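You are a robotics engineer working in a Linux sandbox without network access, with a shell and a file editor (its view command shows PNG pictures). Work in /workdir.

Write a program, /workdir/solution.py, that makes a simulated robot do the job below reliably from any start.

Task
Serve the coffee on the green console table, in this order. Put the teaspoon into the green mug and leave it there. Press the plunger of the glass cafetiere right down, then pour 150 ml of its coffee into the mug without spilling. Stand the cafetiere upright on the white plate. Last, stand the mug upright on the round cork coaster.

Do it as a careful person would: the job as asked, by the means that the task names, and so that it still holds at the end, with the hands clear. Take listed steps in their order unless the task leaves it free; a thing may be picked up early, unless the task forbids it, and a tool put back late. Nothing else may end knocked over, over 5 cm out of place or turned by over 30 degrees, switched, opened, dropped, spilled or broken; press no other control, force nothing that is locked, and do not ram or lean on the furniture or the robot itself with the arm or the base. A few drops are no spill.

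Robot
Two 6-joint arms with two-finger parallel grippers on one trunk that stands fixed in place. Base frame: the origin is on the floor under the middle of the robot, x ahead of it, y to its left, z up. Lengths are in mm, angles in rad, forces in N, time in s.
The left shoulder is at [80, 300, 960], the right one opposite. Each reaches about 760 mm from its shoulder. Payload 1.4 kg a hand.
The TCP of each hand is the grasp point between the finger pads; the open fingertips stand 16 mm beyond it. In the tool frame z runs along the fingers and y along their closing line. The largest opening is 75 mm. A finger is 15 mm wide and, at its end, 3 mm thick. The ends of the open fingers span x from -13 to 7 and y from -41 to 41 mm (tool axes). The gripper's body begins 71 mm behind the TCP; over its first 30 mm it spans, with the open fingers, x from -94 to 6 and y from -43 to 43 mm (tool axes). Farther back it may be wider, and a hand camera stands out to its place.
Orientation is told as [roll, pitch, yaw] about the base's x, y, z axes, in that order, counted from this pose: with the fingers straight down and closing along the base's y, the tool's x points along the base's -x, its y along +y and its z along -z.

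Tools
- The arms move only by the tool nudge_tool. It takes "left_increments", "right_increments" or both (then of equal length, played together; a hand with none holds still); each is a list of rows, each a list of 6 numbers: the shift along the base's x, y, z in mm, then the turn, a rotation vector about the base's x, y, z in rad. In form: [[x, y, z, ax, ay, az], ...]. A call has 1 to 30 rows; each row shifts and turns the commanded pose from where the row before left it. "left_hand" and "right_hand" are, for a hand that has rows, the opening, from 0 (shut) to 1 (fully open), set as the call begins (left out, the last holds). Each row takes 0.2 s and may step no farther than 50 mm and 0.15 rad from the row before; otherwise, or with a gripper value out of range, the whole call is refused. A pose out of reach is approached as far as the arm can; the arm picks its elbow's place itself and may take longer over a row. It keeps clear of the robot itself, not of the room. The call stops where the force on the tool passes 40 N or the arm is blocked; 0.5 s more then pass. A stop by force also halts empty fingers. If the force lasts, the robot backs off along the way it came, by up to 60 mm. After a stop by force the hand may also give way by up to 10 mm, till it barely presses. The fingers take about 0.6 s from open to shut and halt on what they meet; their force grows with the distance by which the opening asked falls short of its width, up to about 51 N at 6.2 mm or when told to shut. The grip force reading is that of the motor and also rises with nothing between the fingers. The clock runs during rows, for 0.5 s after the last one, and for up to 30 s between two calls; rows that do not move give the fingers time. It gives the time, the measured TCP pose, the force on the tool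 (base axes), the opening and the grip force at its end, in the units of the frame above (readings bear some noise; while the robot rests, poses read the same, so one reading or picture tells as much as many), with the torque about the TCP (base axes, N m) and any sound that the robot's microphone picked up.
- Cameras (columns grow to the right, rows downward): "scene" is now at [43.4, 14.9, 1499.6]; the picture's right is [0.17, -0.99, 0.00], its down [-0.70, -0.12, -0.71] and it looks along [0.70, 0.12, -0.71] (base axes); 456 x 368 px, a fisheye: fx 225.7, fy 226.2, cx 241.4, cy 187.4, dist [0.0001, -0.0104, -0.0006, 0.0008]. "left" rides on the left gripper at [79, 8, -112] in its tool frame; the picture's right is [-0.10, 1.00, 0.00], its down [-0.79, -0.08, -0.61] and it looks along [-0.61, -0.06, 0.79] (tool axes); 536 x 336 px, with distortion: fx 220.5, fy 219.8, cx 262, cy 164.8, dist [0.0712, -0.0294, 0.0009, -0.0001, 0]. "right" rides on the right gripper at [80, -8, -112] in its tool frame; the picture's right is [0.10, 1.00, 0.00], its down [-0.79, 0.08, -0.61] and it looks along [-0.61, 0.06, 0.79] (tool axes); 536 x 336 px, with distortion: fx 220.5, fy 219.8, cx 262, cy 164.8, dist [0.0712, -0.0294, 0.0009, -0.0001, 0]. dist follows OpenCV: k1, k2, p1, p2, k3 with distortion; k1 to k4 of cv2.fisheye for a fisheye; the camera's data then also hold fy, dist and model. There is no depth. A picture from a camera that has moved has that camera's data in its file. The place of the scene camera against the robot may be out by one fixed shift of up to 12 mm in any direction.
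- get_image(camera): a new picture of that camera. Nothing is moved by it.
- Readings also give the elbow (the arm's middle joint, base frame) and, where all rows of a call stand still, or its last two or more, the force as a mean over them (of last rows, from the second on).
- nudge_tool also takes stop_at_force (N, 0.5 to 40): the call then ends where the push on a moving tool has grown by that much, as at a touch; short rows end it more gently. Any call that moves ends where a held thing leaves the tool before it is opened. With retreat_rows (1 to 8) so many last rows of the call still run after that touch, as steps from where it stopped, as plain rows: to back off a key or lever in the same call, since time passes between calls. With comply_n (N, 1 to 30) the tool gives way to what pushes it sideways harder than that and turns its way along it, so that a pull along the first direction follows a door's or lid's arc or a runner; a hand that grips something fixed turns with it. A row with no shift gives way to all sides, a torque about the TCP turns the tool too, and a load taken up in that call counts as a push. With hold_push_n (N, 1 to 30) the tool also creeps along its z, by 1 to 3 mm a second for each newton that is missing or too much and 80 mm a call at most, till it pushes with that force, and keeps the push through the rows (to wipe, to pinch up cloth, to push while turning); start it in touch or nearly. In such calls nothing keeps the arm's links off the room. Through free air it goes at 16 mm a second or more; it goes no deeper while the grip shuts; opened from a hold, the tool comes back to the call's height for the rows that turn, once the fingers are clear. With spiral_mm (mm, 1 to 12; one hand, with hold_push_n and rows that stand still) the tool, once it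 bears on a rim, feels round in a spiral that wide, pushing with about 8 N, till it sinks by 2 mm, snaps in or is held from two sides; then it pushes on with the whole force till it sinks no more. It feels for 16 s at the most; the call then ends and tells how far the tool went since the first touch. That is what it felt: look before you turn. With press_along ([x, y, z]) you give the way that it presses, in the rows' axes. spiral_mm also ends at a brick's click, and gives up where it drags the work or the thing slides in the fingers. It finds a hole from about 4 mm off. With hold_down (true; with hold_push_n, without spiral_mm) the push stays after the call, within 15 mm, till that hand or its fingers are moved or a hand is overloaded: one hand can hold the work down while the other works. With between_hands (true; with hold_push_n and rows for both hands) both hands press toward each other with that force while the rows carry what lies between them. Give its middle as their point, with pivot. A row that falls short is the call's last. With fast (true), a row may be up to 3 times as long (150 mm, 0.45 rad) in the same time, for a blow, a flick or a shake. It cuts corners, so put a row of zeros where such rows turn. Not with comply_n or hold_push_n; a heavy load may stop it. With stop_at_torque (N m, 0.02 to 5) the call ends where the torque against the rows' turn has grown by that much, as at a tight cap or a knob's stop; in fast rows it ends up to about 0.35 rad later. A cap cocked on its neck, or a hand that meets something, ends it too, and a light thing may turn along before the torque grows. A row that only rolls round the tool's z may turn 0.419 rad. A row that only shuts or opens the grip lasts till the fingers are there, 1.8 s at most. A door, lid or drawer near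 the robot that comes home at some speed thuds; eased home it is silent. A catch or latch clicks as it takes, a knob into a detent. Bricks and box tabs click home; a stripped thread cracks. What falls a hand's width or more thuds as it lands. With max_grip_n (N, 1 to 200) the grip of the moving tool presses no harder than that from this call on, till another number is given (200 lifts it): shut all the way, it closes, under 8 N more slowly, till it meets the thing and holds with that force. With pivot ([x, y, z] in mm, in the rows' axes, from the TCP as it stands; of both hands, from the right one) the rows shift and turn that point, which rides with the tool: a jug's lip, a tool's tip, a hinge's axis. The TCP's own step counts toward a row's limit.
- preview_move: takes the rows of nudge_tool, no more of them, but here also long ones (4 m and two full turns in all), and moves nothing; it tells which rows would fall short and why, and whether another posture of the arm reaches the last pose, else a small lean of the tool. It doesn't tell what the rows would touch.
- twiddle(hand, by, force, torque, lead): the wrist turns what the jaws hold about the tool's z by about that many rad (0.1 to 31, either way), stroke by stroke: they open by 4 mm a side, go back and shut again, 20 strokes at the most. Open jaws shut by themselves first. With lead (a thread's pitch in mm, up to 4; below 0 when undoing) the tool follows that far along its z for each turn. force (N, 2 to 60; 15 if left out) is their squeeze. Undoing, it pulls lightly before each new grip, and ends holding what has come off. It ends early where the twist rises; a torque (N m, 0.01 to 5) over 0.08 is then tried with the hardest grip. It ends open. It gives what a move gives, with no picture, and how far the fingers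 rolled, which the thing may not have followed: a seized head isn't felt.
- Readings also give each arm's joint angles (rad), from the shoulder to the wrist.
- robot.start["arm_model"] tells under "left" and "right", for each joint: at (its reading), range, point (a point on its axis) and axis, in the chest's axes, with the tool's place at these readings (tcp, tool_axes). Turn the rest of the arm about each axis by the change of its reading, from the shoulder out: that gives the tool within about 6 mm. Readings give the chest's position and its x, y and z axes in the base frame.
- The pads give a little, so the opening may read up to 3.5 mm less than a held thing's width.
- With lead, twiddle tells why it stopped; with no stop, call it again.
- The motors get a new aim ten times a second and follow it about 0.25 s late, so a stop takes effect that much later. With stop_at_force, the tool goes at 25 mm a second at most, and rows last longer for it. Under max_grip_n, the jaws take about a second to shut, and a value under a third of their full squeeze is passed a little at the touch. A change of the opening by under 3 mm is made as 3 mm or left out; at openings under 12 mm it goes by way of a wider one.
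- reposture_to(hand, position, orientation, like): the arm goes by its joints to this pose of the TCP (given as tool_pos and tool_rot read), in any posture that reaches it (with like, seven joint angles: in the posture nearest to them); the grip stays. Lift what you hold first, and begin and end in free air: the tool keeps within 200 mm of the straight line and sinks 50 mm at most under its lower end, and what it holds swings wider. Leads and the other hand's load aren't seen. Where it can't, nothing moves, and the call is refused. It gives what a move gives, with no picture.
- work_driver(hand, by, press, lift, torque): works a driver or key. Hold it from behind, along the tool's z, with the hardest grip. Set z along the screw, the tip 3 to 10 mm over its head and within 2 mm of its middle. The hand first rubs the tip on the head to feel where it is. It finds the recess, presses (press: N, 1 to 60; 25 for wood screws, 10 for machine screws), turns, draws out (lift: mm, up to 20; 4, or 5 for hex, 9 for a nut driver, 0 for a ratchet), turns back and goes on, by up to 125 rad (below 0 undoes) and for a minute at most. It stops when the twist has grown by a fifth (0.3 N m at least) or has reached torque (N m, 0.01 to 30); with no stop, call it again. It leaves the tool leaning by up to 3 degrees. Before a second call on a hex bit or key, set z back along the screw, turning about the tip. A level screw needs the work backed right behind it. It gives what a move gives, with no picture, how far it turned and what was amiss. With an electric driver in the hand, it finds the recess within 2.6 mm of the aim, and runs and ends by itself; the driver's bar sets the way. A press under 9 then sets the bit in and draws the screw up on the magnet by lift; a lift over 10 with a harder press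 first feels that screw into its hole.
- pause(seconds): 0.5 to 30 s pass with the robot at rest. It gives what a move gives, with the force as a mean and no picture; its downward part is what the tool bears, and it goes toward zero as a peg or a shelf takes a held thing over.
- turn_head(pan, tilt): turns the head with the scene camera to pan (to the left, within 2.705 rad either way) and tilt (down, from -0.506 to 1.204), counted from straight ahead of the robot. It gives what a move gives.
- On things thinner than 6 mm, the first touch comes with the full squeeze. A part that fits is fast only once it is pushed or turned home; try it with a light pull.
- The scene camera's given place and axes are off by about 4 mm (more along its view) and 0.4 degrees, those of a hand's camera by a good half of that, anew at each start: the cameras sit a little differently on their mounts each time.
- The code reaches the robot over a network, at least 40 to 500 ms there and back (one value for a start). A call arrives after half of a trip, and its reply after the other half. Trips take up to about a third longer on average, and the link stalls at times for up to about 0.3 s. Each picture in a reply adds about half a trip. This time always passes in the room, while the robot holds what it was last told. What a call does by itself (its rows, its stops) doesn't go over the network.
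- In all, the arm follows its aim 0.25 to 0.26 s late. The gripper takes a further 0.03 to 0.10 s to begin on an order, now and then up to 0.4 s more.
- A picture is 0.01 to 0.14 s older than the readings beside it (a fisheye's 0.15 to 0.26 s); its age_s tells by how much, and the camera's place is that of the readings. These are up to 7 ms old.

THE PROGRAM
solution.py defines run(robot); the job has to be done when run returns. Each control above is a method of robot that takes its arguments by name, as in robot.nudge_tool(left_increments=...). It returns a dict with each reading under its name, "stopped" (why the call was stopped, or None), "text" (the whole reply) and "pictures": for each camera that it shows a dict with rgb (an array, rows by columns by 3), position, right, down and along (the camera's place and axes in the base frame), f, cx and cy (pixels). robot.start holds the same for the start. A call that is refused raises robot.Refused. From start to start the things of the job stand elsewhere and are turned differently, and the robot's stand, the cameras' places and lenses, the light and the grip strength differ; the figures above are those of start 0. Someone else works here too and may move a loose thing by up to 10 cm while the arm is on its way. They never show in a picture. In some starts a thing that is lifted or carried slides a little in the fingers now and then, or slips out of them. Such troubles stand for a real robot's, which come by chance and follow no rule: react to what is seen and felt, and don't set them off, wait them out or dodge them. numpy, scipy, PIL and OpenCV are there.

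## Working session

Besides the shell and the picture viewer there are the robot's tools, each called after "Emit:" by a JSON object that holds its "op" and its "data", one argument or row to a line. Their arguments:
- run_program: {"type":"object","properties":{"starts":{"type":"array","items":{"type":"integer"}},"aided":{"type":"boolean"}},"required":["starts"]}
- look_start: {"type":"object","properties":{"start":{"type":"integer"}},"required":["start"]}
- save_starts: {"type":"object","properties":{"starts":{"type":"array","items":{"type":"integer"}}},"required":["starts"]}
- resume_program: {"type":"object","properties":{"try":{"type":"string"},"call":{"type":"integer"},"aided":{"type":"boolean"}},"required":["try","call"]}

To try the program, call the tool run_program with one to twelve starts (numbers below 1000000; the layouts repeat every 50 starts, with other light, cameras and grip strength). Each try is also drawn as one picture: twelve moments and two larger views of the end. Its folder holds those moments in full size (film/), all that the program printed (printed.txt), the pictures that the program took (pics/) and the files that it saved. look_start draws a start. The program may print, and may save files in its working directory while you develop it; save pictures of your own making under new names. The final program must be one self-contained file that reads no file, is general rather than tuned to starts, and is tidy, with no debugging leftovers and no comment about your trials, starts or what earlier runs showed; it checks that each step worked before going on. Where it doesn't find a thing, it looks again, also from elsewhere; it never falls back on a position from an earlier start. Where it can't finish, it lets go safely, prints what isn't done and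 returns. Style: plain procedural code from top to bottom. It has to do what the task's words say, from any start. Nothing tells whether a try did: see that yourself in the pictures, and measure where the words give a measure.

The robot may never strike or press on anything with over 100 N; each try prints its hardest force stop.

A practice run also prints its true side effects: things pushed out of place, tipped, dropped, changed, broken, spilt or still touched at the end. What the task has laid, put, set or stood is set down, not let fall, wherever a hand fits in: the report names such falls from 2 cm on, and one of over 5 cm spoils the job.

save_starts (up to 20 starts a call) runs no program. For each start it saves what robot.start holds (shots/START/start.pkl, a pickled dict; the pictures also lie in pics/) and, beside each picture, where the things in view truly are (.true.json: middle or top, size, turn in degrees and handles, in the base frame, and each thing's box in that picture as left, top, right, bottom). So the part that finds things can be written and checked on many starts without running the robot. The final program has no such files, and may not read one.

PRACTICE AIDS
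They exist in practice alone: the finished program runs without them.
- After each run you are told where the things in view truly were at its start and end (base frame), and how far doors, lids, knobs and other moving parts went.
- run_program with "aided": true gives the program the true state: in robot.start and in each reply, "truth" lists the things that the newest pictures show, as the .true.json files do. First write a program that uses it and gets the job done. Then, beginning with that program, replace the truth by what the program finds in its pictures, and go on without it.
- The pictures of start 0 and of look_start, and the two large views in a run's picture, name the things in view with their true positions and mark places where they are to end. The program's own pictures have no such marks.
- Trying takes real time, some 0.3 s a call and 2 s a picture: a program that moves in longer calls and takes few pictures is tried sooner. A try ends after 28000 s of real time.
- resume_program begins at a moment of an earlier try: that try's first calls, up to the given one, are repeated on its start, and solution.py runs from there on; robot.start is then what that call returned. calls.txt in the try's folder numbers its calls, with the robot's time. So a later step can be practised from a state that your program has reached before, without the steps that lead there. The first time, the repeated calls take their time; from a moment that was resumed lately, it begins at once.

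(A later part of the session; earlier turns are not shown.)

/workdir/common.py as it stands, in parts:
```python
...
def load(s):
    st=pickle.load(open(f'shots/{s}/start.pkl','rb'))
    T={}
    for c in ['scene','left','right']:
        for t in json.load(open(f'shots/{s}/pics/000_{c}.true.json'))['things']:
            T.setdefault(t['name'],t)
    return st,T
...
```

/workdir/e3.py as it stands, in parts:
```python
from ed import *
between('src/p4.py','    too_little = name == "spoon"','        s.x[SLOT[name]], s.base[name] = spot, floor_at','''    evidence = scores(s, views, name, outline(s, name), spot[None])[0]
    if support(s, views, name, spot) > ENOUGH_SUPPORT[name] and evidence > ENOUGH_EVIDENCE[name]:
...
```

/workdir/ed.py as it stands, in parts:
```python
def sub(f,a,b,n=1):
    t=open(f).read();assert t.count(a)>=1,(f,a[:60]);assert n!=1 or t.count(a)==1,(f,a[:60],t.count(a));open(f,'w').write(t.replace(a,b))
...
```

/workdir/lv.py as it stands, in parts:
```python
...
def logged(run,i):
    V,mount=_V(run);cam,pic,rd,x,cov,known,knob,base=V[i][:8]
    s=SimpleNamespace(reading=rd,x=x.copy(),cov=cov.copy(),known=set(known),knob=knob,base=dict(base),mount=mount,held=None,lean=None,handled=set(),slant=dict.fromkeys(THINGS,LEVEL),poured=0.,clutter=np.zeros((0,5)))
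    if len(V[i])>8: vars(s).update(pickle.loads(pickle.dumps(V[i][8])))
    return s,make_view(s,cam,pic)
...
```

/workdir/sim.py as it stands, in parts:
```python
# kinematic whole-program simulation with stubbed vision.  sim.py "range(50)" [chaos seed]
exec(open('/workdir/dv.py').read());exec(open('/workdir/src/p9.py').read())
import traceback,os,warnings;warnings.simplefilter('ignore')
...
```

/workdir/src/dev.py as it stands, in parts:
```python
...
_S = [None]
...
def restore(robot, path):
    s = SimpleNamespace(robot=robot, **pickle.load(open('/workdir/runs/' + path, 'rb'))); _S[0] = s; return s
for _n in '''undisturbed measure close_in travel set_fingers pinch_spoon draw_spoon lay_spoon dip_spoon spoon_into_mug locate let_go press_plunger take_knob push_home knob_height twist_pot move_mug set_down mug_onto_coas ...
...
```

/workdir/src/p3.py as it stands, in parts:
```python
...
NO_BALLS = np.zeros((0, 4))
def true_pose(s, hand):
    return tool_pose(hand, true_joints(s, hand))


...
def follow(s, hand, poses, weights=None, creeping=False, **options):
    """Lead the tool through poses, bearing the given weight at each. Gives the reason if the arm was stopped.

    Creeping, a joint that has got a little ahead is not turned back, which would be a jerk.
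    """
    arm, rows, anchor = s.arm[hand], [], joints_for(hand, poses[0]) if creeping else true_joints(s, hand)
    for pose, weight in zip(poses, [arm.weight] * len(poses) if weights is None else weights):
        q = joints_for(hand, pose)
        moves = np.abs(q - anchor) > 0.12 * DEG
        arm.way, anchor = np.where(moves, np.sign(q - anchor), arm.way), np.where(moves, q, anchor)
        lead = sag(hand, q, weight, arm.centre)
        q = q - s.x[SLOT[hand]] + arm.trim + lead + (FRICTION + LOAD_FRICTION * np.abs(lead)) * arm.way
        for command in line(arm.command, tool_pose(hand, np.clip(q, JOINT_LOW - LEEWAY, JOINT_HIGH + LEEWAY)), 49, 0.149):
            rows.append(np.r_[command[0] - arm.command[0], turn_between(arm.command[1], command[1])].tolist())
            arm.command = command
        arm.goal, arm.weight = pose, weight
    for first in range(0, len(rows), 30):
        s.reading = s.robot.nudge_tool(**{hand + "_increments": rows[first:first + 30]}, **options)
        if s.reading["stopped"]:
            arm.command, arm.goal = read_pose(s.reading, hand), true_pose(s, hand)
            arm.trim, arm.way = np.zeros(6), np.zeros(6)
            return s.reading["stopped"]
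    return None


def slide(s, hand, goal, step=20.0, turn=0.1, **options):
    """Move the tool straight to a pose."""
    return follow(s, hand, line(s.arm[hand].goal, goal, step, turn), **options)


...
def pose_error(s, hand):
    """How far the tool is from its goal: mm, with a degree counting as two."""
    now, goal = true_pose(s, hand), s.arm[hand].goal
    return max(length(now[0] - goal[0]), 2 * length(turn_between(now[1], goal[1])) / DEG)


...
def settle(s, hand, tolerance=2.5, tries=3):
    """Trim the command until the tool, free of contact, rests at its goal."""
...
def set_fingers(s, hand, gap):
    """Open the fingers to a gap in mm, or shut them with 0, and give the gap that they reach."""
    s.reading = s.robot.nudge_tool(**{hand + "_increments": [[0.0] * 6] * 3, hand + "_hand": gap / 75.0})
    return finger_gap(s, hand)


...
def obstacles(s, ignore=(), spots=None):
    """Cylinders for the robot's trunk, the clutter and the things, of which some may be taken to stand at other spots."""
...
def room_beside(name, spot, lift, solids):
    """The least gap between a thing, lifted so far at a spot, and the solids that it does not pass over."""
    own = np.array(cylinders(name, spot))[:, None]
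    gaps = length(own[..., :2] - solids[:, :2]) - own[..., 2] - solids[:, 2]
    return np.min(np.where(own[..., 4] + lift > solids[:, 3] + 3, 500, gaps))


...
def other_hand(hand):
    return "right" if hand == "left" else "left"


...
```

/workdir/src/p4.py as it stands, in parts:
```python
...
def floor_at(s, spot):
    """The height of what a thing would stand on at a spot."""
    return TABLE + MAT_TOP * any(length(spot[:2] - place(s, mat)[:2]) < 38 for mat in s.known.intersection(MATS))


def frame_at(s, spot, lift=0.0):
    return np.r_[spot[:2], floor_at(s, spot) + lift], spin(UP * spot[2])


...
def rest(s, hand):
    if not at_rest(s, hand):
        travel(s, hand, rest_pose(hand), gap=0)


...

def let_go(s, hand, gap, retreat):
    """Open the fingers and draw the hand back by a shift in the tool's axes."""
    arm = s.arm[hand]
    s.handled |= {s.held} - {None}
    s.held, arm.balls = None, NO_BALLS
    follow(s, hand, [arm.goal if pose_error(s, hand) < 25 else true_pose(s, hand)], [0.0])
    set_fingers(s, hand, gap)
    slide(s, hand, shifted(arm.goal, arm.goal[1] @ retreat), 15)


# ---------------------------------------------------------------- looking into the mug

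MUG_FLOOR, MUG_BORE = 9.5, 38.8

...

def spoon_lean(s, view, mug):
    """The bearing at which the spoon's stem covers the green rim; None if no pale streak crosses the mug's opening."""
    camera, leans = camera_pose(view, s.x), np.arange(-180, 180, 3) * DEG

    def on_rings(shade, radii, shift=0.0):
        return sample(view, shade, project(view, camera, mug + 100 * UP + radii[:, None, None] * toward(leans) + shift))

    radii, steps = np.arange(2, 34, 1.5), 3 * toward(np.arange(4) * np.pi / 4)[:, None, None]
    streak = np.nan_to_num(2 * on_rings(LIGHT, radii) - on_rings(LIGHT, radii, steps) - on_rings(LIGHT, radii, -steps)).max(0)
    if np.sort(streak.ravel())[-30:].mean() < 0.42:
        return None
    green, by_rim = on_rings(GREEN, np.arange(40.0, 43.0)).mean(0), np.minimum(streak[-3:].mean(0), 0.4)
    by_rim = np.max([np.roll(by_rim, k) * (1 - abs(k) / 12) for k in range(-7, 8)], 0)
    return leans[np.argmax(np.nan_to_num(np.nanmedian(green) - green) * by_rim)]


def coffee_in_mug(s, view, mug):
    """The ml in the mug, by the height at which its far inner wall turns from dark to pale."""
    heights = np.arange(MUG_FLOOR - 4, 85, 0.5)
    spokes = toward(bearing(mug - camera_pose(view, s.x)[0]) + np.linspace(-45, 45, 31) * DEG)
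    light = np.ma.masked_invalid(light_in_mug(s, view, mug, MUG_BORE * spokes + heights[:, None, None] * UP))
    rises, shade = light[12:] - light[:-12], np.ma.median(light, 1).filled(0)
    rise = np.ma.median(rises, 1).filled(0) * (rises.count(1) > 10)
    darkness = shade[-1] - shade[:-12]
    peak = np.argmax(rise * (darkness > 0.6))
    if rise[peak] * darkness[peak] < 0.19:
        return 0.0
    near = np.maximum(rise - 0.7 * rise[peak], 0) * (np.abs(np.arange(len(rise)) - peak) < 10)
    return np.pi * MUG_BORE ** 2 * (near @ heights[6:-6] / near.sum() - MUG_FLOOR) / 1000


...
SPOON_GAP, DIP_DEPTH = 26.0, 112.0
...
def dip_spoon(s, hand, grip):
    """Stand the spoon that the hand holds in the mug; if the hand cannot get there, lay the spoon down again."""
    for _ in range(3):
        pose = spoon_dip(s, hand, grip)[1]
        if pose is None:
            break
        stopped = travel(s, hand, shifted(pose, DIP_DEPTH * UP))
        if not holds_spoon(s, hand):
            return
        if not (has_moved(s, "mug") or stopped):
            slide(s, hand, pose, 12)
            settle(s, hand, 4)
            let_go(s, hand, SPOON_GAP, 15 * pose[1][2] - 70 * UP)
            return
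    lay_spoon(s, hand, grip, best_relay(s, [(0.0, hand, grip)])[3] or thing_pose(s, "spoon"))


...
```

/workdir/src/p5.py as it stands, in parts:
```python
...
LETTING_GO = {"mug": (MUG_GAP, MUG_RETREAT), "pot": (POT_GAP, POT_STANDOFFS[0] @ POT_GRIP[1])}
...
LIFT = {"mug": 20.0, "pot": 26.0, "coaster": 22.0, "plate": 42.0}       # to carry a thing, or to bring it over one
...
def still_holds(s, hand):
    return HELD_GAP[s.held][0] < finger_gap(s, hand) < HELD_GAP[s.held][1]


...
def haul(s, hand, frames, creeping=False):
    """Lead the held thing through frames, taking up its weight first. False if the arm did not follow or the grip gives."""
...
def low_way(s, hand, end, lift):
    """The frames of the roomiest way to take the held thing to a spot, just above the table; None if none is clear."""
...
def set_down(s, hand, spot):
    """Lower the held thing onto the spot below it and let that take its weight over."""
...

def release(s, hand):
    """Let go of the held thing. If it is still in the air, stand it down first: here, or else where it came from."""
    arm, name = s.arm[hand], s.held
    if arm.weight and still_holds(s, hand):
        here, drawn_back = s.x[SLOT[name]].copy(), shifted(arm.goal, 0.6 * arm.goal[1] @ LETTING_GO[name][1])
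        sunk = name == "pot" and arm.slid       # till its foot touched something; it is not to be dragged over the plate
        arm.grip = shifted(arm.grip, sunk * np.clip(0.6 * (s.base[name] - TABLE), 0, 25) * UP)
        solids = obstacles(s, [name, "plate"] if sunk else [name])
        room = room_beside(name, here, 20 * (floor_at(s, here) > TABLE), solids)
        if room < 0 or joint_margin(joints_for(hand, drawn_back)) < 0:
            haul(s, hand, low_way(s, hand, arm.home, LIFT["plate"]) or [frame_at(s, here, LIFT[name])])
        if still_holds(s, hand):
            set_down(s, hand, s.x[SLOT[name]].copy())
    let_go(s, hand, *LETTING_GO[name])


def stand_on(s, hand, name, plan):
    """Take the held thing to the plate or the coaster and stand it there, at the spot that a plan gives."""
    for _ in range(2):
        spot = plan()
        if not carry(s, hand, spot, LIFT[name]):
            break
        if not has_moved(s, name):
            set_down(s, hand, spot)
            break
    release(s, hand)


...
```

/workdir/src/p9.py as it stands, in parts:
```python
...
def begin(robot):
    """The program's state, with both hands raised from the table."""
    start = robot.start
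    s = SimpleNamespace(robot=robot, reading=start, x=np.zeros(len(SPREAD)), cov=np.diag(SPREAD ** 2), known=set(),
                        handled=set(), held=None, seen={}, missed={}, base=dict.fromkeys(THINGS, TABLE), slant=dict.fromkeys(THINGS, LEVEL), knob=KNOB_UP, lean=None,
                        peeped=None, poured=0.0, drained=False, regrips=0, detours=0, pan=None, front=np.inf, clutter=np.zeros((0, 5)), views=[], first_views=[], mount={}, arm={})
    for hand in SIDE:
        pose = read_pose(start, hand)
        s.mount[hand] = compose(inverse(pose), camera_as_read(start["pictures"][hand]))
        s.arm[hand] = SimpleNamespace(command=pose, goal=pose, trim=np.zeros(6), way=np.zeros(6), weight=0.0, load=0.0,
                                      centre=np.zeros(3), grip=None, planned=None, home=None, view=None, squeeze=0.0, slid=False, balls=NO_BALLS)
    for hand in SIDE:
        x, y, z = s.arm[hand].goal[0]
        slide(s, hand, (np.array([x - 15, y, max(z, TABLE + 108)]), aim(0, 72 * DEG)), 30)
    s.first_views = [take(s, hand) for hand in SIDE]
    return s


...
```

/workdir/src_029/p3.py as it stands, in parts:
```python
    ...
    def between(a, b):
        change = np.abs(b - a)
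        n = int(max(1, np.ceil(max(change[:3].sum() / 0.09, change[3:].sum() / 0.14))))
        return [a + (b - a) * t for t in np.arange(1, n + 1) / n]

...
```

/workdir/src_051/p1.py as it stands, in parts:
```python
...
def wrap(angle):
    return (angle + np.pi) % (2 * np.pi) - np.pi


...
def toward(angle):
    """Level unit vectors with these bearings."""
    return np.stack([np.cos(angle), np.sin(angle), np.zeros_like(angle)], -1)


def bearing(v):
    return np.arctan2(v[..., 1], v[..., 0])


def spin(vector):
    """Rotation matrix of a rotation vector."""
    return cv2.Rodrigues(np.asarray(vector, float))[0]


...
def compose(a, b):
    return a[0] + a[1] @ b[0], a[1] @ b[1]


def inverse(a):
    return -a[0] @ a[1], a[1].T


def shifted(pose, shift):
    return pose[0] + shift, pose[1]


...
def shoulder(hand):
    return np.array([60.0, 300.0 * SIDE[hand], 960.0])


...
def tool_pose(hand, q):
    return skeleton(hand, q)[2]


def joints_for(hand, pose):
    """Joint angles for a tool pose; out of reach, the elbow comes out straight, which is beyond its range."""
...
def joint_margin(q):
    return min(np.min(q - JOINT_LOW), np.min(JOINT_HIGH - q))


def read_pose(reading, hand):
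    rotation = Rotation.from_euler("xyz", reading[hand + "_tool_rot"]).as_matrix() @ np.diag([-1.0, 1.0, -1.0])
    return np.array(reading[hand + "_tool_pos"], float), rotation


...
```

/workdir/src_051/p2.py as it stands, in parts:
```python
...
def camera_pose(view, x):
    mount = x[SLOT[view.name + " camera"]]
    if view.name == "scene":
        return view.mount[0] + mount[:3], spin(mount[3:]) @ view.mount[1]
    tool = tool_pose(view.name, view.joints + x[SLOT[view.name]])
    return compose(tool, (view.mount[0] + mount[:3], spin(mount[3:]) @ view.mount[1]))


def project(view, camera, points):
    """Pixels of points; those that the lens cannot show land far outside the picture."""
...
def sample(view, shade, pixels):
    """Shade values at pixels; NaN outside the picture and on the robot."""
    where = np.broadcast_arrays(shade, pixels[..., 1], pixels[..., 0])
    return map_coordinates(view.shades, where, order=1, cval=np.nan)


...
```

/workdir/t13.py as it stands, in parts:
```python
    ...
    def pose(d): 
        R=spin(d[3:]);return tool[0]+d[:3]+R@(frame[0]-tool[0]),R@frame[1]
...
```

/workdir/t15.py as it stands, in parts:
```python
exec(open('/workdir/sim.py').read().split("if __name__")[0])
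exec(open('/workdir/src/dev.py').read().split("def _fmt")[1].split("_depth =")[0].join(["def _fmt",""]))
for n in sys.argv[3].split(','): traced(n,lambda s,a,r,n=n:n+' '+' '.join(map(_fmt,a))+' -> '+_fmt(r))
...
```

```bash
cd /workdir && cat > e.py <<'EOF'
from ed import *
sub('src/p3.py','''        if s.reading["stopped"]:
            arm.command, arm.goal = read_pose(s.reading, hand), true_pose(s, hand)
            arm.trim, arm.way = np.zeros(6), np.zeros(6)
            return s.reading["stopped"]
''','''        stopped, short = s.reading["stopped"], next((key for key in s.reading if "out of reach" in key), None)
        if stopped or short:
            q = joints_for(hand, read_pose(s.reading, hand))
            if not stopped:         # only a stop takes the lead for the load away
                q = q + sag(hand, q, arm.weight, arm.centre)
            arm.command, arm.goal = tool_pose(hand, q), true_pose(s, hand)
            arm.trim, arm.way = np.zeros(6), np.zeros(6)
            return stopped or short
''')
between('src/p4.py','def let_go(s, hand, gap, retreat):','''

# ---------------------------------------------------------------- looking into the mug''','''def drawn_back(hand, pose, retreat):
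    """A pose shifted in the tool's axes, and turned toward the line of the arm as far as the joints' range calls for."""
    point = pose[0] + pose[1] @ retreat
    off_line = wrap(bearing(point - shoulder(hand)) - bearing(pose[1][:, 2]))
    ends = [(point, spin(UP * share * off_line) @ pose[1]) for share in np.linspace(0, 0.4, 9)]
    return next((end for end in ends if joint_margin(joints_for(hand, end)) > 0), ends[0])


def let_go(s, hand, gap, retreat):
    """Open the fingers and draw the hand back by a shift in the tool's axes."""
    arm = s.arm[hand]
    s.handled |= {s.held} - {None}
    s.held, arm.balls = None, NO_BALLS
    follow(s, hand, [arm.goal if pose_error(s, hand) < 25 else true_pose(s, hand)], [0.0])
    set_fingers(s, hand, gap)
    clear = drawn_back(hand, arm.goal, retreat)
    if slide(s, hand, clear, 15):
        rest(s, other_hand(hand))
        slide(s, hand, clear, 15)
''')
between('src/p5.py','def release(s, hand):','''

def stand_on(''','''def release(s, hand):
    """Let go of the held thing. If it is still in the air, stand it down first: here, or else where it came from."""
    arm, name = s.arm[hand], s.held
    if arm.weight and still_holds(s, hand):
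        here = s.x[SLOT[name]].copy()
        if name == "pot" and arm.slid:      # till its foot touched something; lifted again, it would hang askew
            arm.grip = shifted(arm.grip, np.clip(0.6 * (s.base[name] - TABLE), 0, 25) * UP)
        elif room_beside(name, here, 20 * (floor_at(s, here) > TABLE), obstacles(s, [name])) < 0:
            haul(s, hand, low_way(s, hand, arm.home, LIFT["plate"]) or [frame_at(s, here, LIFT[name])])
        if still_holds(s, hand):
            set_down(s, hand, s.x[SLOT[name]].copy())
    let_go(s, hand, *LETTING_GO[name])
''')
between('src/p4.py','def spoon_lean(s, view, mug):','''

def coffee_in_mug''','''def spoon_lean(s, view, mug):
    """The bearing at which the spoon's stem covers the green rim; None if it does not show.

    It shows as a pale streak across the opening or, on the near side, by a gap in the rim where it was put.
    """
    camera, leans = camera_pose(view, s.x), np.arange(-180, 180, 3) * DEG

    def on_rings(shade, radii, shift=0.0):
        return sample(view, shade, project(view, camera, mug + 100 * UP + radii[:, None, None] * toward(leans) + shift))

    radii, steps = np.arange(2, 34, 1.5), 3 * toward(np.arange(4) * np.pi / 4)[:, None, None]
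    streak = np.nan_to_num(2 * on_rings(LIGHT, radii) - on_rings(LIGHT, radii, steps) - on_rings(LIGHT, radii, -steps)).max(0)
    green = on_rings(GREEN, np.arange(40.0, 43.0)).mean(0)
    covered = np.nan_to_num(1 - green / (np.nanmedian(green) + 1e-3))
    if np.sort(streak.ravel())[-30:].mean() > 0.42:
        by_rim = np.minimum(streak[-3:].mean(0), 0.4)
        return leans[np.argmax(covered * np.max([np.roll(by_rim, k) * (1 - abs(k) / 12) for k in range(-7, 8)], 0))]
    covered *= (toward(leans) @ (camera[0] - mug) > 0) & (np.abs(wrap(leans - yaw(s, "mug") - s.put_at)) < 35 * DEG)
    return leans[np.argmax(covered)] if covered.max() > 0.7 else None
''')
sub('src/p4.py','''    if rise[peak] * darkness[peak] < 0.19:
        return 0.0
    near = np.maximum(rise - 0.7 * rise[peak], 0) * (np.abs(np.arange(len(rise)) - peak) < 10)
    return np.pi * MUG_BORE ** 2 * (near @ heights[6:-6] / near.sum() - MUG_FLOOR) / 1000
''','''    volumes = np.pi * MUG_BORE ** 2 * (heights[6:-6] - MUG_FLOOR) / 1000
    if rise[peak] * darkness[peak] < (0.19 if volumes[peak] < s.poured + 60 else 0.3):      # a leap needs a clearer edge
        return 0.0
    near = np.maximum(rise - 0.7 * rise[peak], 0) * (np.abs(np.arange(len(rise)) - peak) < 10)
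    return near @ volumes / near.sum()
''')
sub('src/p4.py','''            settle(s, hand, 4)
            let_go(s, hand, SPOON_GAP, 15''','''            settle(s, hand, 4)
            s.put_at = bearing(-compose(pose, inverse(grip))[1][:, 0]) - yaw(s, "mug")
            let_go(s, hand, SPOON_GAP, 15''')
sub('src/p9.py','peeped=None,','put_at=np.nan, peeped=None,')
sub('src/dev.py',"s = SimpleNamespace(robot=robot, **pickle.load(open('/workdir/runs/' + path, 'rb'))); _S[0] = s;","s = SimpleNamespace(robot=robot, **{'put_at': np.nan, **pickle.load(open('/workdir/runs/' + path, 'rb'))}); _S[0] = s;")
sub('lv.py',"poured=0.,","poured=0.,put_at=np.nan,")
EOF
PYTHONPATH=/workdir python e.py; cat src/x3.py src/x5.py; grep "SNAP" runs/053_start158/log.txt | tail -5 | head -3; awk '$2>318 && $2<334' runs/053_start158/calls.txt; grep SNAP runs/053_start164/log.txt | head -2
```

```text
TRACE = 'sits_firmly'
CANDS = open('/workdir/resume.txt').read().split()
def dev_run(robot):
    here = np.array(robot.start['pictures']['right']['position'])
    ss = [restore(robot, c) for c in CANDS]
    s = min(ss, key=lambda s: length(np.array(s.views[-1].picture['position']) - here)); _S[0] = s
    log('resumed', length(np.array(s.views[-1].picture['position']) - here))
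    fresh = dict(missed={}, drained=False, regrips=0)
    for k, v in fresh.items(): vars(s).setdefault(k, v)
    globals()['begin'] = lambda r: s
    steps = [(spoon_into_mug, 8), (press_plunger, 6), (pour_coffee, 5), (pot_onto_plate, 4), (serve, 4)]
    first = 0 if s.lean is None else 1 if s.knob > KNOB_DOWN else 2 if s.poured < 140 else 3
    for a, n in steps[first:]:
        if not achieve(s, a, n): print('failed', a); break
    for h in SIDE: rest(s, h)

TRACE = 'sits_firmly carry best_stance'
RUN, SNAP, VIEW, K, GRIP, CALLS, TRIES = open('/workdir/resume.txt').read().split()
def dev_run(robot):
    s = restore(robot, RUN + '/snap_%s.pkl' % SNAP)
    V = pickle.load(open('/workdir/runs/%s/views.pkl' % RUN, 'rb'))[0][int(VIEW)]
    s.reading, s.x, s.cov, s.known, s.knob, s.base = V[2:8]
    s.held, s.lean, s.arm, s.poured = V[8]['held'], V[8]['lean'], V[8]['arm'], 152.
    s.slant = dict.fromkeys(THINGS, LEVEL)
    s.arm['left'].view = None; s.arm['right'].view = make_view(s, 'right', V[1]); s.arm['right'].slid = False
    real, done = globals()['follow'], []
    def weak(s, hand, poses, weights=None, **o):
        done.append(1)
        if len(done) == int(K) + 1 and int(CALLS) == 0:
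            real(s, hand, poses, weights, max_grip_n=float(GRIP)); return real(s, hand, poses[-1:] * 2, max_grip_n=200)
        if len(done) == int(K) + 1: o['max_grip_n'] = float(GRIP)
        if len(done) == int(K) + 1 + int(CALLS): o['max_grip_n'] = 200
        return real(s, hand, poses, weights, **o)
    globals()['follow'] = weak
    stand_on(s, 'right', 'plate', lambda: plate_spot(s))
    if int(TRIES) == 0: survey(s)
    elif not achieve(s, pot_onto_plate, int(TRIES)): print('failed')
 265.4 SNAP 7 calls 118
 297.8 SNAP 8 calls 134
 384.0 SNAP 9 calls 174
145 318.5 s nudge_tool
146 319.9 s nudge_tool
147 319.9 s get_image
148 324.4 s nudge_tool
149 324.5 s get_image
150 329.4 s nudge_tool
151 329.5 s get_image
152 333.1 s nudge_tool
  12.5 SNAP 1 calls 10
 104.7 SNAP 2 calls 46
```

```bash
cd /workdir && ls && cat build.sh && wc -l src/*.py && ls runs | tail -20
```

```text
__pycache__
build.sh
common.py
cs.py
dv.py
e.py
e1.py
e2.py
e3.py
ed.py
elib.py
err1.py
err2.py
fr.py
kin0.py
kp.py
lg.sh
lib0.py
lv.py
mont.py
o1.txt
o2.txt
ov.py
ov2.py
pics
pk.py
pl.sh
resume.txt
rp.py
runs
shots
sim.py
sim1.py
sm.sh
sol_023.py
solution.py
src
src_024
src_029
src_031
src_036
src_038
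src_051
srch.py
start0
t.py
t10.py
t11.py
t12.py
t13.py
t14.py
t15.py
t16.py
t17.py
t18.py
t19.py
t2.py
t20.py
t21.py
t22.py
t23.py
t24.py
t25.py
t26.py
t27.py
t28.py
t29.py
t3.py
t30.py
t31.py
t32.py
t33.py
t34.py
t35.py
t36.py
t37.py
t38.py
t4.py
t40.py
t41.py
t42.py
t43.py
t44.py
t45.py
t46.py
t47.py
t48.py
t49.py
t5.py
t50.py
t6.py
t7.py
t8.py
t9.py
tab.py
uw.py
v
vis0.py
vw.py
#!/bin/bash
# build.sh            -> final ; build.sh exp.py -> dev build with exp.py (defines TRACE, dev_run)
cd /workdir
if [ -z "$1" ]; then cat src/p[1-9].py > solution.py; else cat src/p[1-9].py "$1" src/dev.py > solution.py; fi
python -m py_compile solution.py && wc -l solution.py
    21 src/collect.py
    92 src/dev.py
   180 src/p1.py
   388 src/p2.py
   218 src/p3.py
   501 src/p4.py
   419 src/p5.py
   191 src/p6.py
    48 src/p9.py
     3 src/x0.py
    15 src/x1.py
    31 src/x2.py
    16 src/x3.py
    19 src/x4.py
    22 src/x5.py
    19 src/x6.py
  2183 total
051_start160
051_start168
051_start178
051_start187
051_start195
052_start150
052_start151
052_start152
052_start153
052_start154
052_start155
053_start157
053_start158
053_start159
053_start161
053_start162
053_start163
053_start164
053_start165
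054_start158
```

```bash
cd /workdir && cat src/p3.py
```

```text
# ---------------------------------------------------------------- moving
# The joints are soft and read with an offset, so each command is the wanted pose plus leads for the offsets, the
# friction, the load, and a trim that is learnt from where the arm comes to rest.

NO_BALLS = np.zeros((0, 4))


def true_pose(s, hand):
    return tool_pose(hand, true_joints(s, hand))


def finger_gap(s, hand):
    return s.reading[hand + "_finger_gap"]


def follow(s, hand, poses, weights=None, creeping=False, **options):
    """Lead the tool through poses, bearing the given weight at each. Gives the reason if the arm was stopped.

    Creeping, a joint that has got a little ahead is not turned back, which would be a jerk.
    """
    arm, rows, anchor = s.arm[hand], [], joints_for(hand, poses[0]) if creeping else true_joints(s, hand)
    for pose, weight in zip(poses, [arm.weight] * len(poses) if weights is None else weights):
        q = joints_for(hand, pose)
        moves = np.abs(q - anchor) > 0.12 * DEG
        arm.way, anchor = np.where(moves, np.sign(q - anchor), arm.way), np.where(moves, q, anchor)
        lead = sag(hand, q, weight, arm.centre)
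        q = q - s.x[SLOT[hand]] + arm.trim + lead + (FRICTION + LOAD_FRICTION * np.abs(lead)) * arm.way
        for command in line(arm.command, tool_pose(hand, np.clip(q, JOINT_LOW - LEEWAY, JOINT_HIGH + LEEWAY)), 49, 0.149):
            rows.append(np.r_[command[0] - arm.command[0], turn_between(arm.command[1], command[1])].tolist())
            arm.command = command
        arm.goal, arm.weight = pose, weight
    for first in range(0, len(rows), 30):
        s.reading = s.robot.nudge_tool(**{hand + "_increments": rows[first:first + 30]}, **options)
        stopped, short = s.reading["stopped"], next((key for key in s.reading if "out of reach" in key), None)
        if stopped or short:
            q = joints_for(hand, read_pose(s.reading, hand))
            if not stopped:         # only a stop takes the lead for the load away
                q = q + sag(hand, q, arm.weight, arm.centre)
            arm.command, arm.goal = tool_pose(hand, q), true_pose(s, hand)
            arm.trim, arm.way = np.zeros(6), np.zeros(6)
            return stopped or short
    return None


def slide(s, hand, goal, step=20.0, turn=0.1, **options):
    """Move the tool straight to a pose."""
    return follow(s, hand, line(s.arm[hand].goal, goal, step, turn), **options)


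def give(hand, pose, load):
    """By how many mm the command must lead a pose to bear a load. Beyond about 90, a call ends as blocked."""
    q = joints_for(hand, pose)
    return length(tool_pose(hand, q + sag(hand, q, *load))[0] - pose[0])


def pose_error(s, hand):
    """How far the tool is from its goal: mm, with a degree counting as two."""
    now, goal = true_pose(s, hand), s.arm[hand].goal
    return max(length(now[0] - goal[0]), 2 * length(turn_between(now[1], goal[1])) / DEG)


def learn_trim(s, hand):
    """Learn from where the tool has come to rest, free of contact: first its load's weight, then the trim."""
    arm, q = s.arm[hand], true_joints(s, hand)
    miss = joints_for(hand, arm.goal) - q
    miss -= np.where(miss * arm.way < 0, np.clip(miss, -FRICTION, FRICTION), 0)     # turning back mends this much
    if arm.weight > 0:
        per_newton = sag(hand, q, 1.0, arm.centre) * np.sqrt(STIFFNESS)
        extra = np.clip(0.8 * per_newton @ (miss * np.sqrt(STIFFNESS)) / (per_newton @ per_newton), -1.5, 1.5)
        arm.weight, miss = arm.weight + extra, miss - sag(hand, q, extra, arm.centre)
    arm.trim = arm.trim + 0.7 * np.clip(miss, -0.05, 0.05)


def settle(s, hand, tolerance=2.5, tries=3):
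    """Trim the command until the tool, free of contact, rests at its goal."""
    arm = s.arm[hand]
    for _ in range(tries):
        if pose_error(s, hand) < tolerance:
            break
        learn_trim(s, hand)
        follow(s, hand, [arm.goal])


def set_fingers(s, hand, gap):
    """Open the fingers to a gap in mm, or shut them with 0, and give the gap that they reach."""
    s.reading = s.robot.nudge_tool(**{hand + "_increments": [[0.0] * 6] * 3, hand + "_hand": gap / 75.0})
    return finger_gap(s, hand)


def cylinders(name, spot, knob=KNOB_UP):
    """Upright cylinders (x, y, radius, top, bottom) that cover a thing standing at a spot (x, y, yaw)."""
    parts = {"mug": [(0, 43, 100, 0), (55, 10, 92, 22), (74, 10, 88, 30)], "plate": [(0, 100, 20, 0)],
             "pot": [(0, 52, 192, 0), (0, 58, 20, 0), (0, 13, knob + 12, 0), (62, 9, 144, 24), (78, 9, 144, 30),
                     (93, 9, 142, 34)], "coaster": [(0, 50, 6, 0)],
             "spoon": [(0, 22, 12, 0), (-42, 16, 15, 0), (-73, 16, 8, 0), (-104, 16, 4, 0)]}[name]
    return [(*(spot[:2] + out * toward(spot[2])[:2]), radius, TABLE + top, TABLE + bottom)
            for out, radius, top, bottom in parts]


def obstacles(s, ignore=(), spots=None):
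    """Cylinders for the robot's trunk, the clutter and the things, of which some may be taken to stand at other spots."""
    found = [(0.0, 0.0, 110.0, 1600.0, 0.0), *s.clutter]
    for name in sorted(s.known - set(ignore)):
        spot = (spots or {}).get(name, s.x[SLOT[name]])
        found += cylinders(name, spot, s.knob)
        if name == "mug" and s.lean is not None:
            found.append((*(spot[:2] + 40 * toward(spot[2] + s.lean)[:2]), 20.0, TABLE + 140, TABLE + 90))
    return np.array(found)


def room_beside(name, spot, lift, solids):
    """The least gap between a thing, lifted so far at a spot, and the solids that it does not pass over."""
    own = np.array(cylinders(name, spot))[:, None]
    gaps = length(own[..., :2] - solids[:, :2]) - own[..., 2] - solids[:, 2]
    return np.min(np.where(own[..., 4] + lift > solids[:, 3] + 3, 500, gaps))


def room_around(balls, solids):
    """The least distance from balls to upright cylinders."""
    sideways = length(balls[:, None, :2] - solids[:, :2]) - solids[:, 2]
    above = balls[:, None, 2] - solids[:, 3]
    distance = np.hypot(np.maximum(sideways, 0), np.maximum(above, 0)) + np.minimum(np.maximum(sideways, above), 0)
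    return np.min(distance - balls[:, 3:])


def room_between(a, b):
    return np.min(length(a[:, None, :3] - b[:, :3]) - a[:, 3:] - b[:, 3])


def other_hand(hand):
    return "right" if hand == "left" else "left"


def balls_now(s, hand):
    return arm_balls(hand, true_joints(s, hand), finger_gap(s, hand))


def clearance(hand, q, solids, other, gap, carried=NO_BALLS):
    """The least room between an arm, with what it carries, and the table, the solids and the other arm."""
    tcp, tool = tool_pose(hand, q)
    balls = np.vstack([arm_balls(hand, q, gap), np.c_[tcp + carried[:, :3] @ tool.T, carried[:, 3]]])
    over_table = balls[(balls[:, 0] + balls[:, 3] > 300) & (balls[:, 3] > 10)]      # the fingertips may touch it
    return min(room_around(balls, solids), room_between(balls, other),
               np.min(over_table[:, 2] - over_table[:, 3] - TABLE, initial=500))


def rows_between(a, b):
    """How many rows it takes to go from one set of joint angles to another."""
    change = np.abs(b - a)
    return np.maximum(change[..., :3].sum(-1) / 0.09, change[..., 3:].sum(-1) / 0.14)


def stopovers(hand, start, goal):
    """Joint angles for poses that are raised and drawn in from the ends of a way, and for others strewn along it."""
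    chance, poses = np.random.default_rng(0), []
    for pose, (back, rise) in product((start, goal), ((0, 60), (60, 30), (0, 130), (50, 130), (130, 60), (130, 180))):
        poses.append(shifted(pose, back * unit((shoulder(hand) - pose[0]) * [1, 1, 0]) + rise * UP))
    for share in np.clip(np.linspace(-0.2, 1.2, 90), 0, 1):
        point, axes = between_poses(start, goal, share)
        shift, turn = chance.uniform([-170, -110, 10], [10, 110, 230]), chance.normal(0, 0.35, 3)
        poses.append((point + shift, spin(turn) @ axes))
    return [np.clip(joints_for(hand, pose), JOINT_LOW + 0.05, JOINT_HIGH - 0.05) for pose in poses]


def shortest_way(ends, stops, clear):
    """The joint angles, row by row, of the shortest clear way between two ends by any of these stops; None if none is."""
    nodes, legs = np.array(ends + [q for q in stops if clear(q)]), {}
    rows = np.ceil(rows_between(nodes[:, None], nodes) + 1e-6).astype(int)
    costs = rows + 2.0
    while True:
        onward, a, way = dijkstra(costs, indices=1, return_predecessors=True)[1], 0, []
        if onward[0] < 0:
            return None
        while a != 1:
            b = onward[a]
            if (a, b) not in legs:
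                halves = np.linspace(nodes[a], nodes[b], 2 * rows[a, b] + 1)
                if not all(clear(q) for q in halves[1:-1]):
                    costs[a, b] = costs[b, a] = np.inf
                    break
                legs[a, b] = list(halves[2::2])
            a, way = b, way + legs[a, b]
        else:
            return way


def travel(s, hand, goal, gap=None):
    """Go to a pose through free air, with all the room that can be had. Gives the reason if it did not get there."""
    solids, other, carried = obstacles(s), balls_now(s, other_hand(hand)), s.arm[hand].balls
    start, width = true_pose(s, hand), max(finger_gap(s, hand), gap or 0)
    nearest = min(start[0][0], goal[0][0], s.front + 30) - 20 if len(carried) else 150       # what is carried stays over the table
    ends = [joints_for(hand, pose) for pose in (start, goal)]
    at_ends = np.array([clearance(hand, q, solids, other, width, carried) for q in ends])
    for ample in (25, 12) if len(carried) else (45, 25, 12):
        def clear(q):
            wanted = min(ample, *(at_ends - 5 + ample / 8 * rows_between(q, np.array(ends))))
            return tool_pose(hand, q)[0][0] > nearest and clearance(hand, q, solids, other, width, carried) > wanted

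        way = shortest_way(ends, stopovers(hand, start, goal), clear)
        if way:
            s.arm[hand].trim, opening = np.zeros(6), {} if gap is None else {hand + "_hand": gap / 75.0}
            return follow(s, hand, [tool_pose(hand, q) for q in way], **opening)
    return "no clear way"


def rest_pose(hand):
    """Out of the scene camera's way, with the hand's camera facing the table."""
    return np.array([310.0, 410.0 * SIDE[hand], 1100.0]), aim(-25 * DEG * SIDE[hand], 38 * DEG)


def peering_pose(hand):
    """Another place from which the hand's camera sees the table."""
    return np.array([320.0, 270.0 * SIDE[hand], 1170.0]), aim(-12 * DEG * SIDE[hand], 40 * DEG)


RESTING_ARM = {hand: arm_balls(hand, joints_for(hand, rest_pose(hand)), 0) for hand in SIDE}
```

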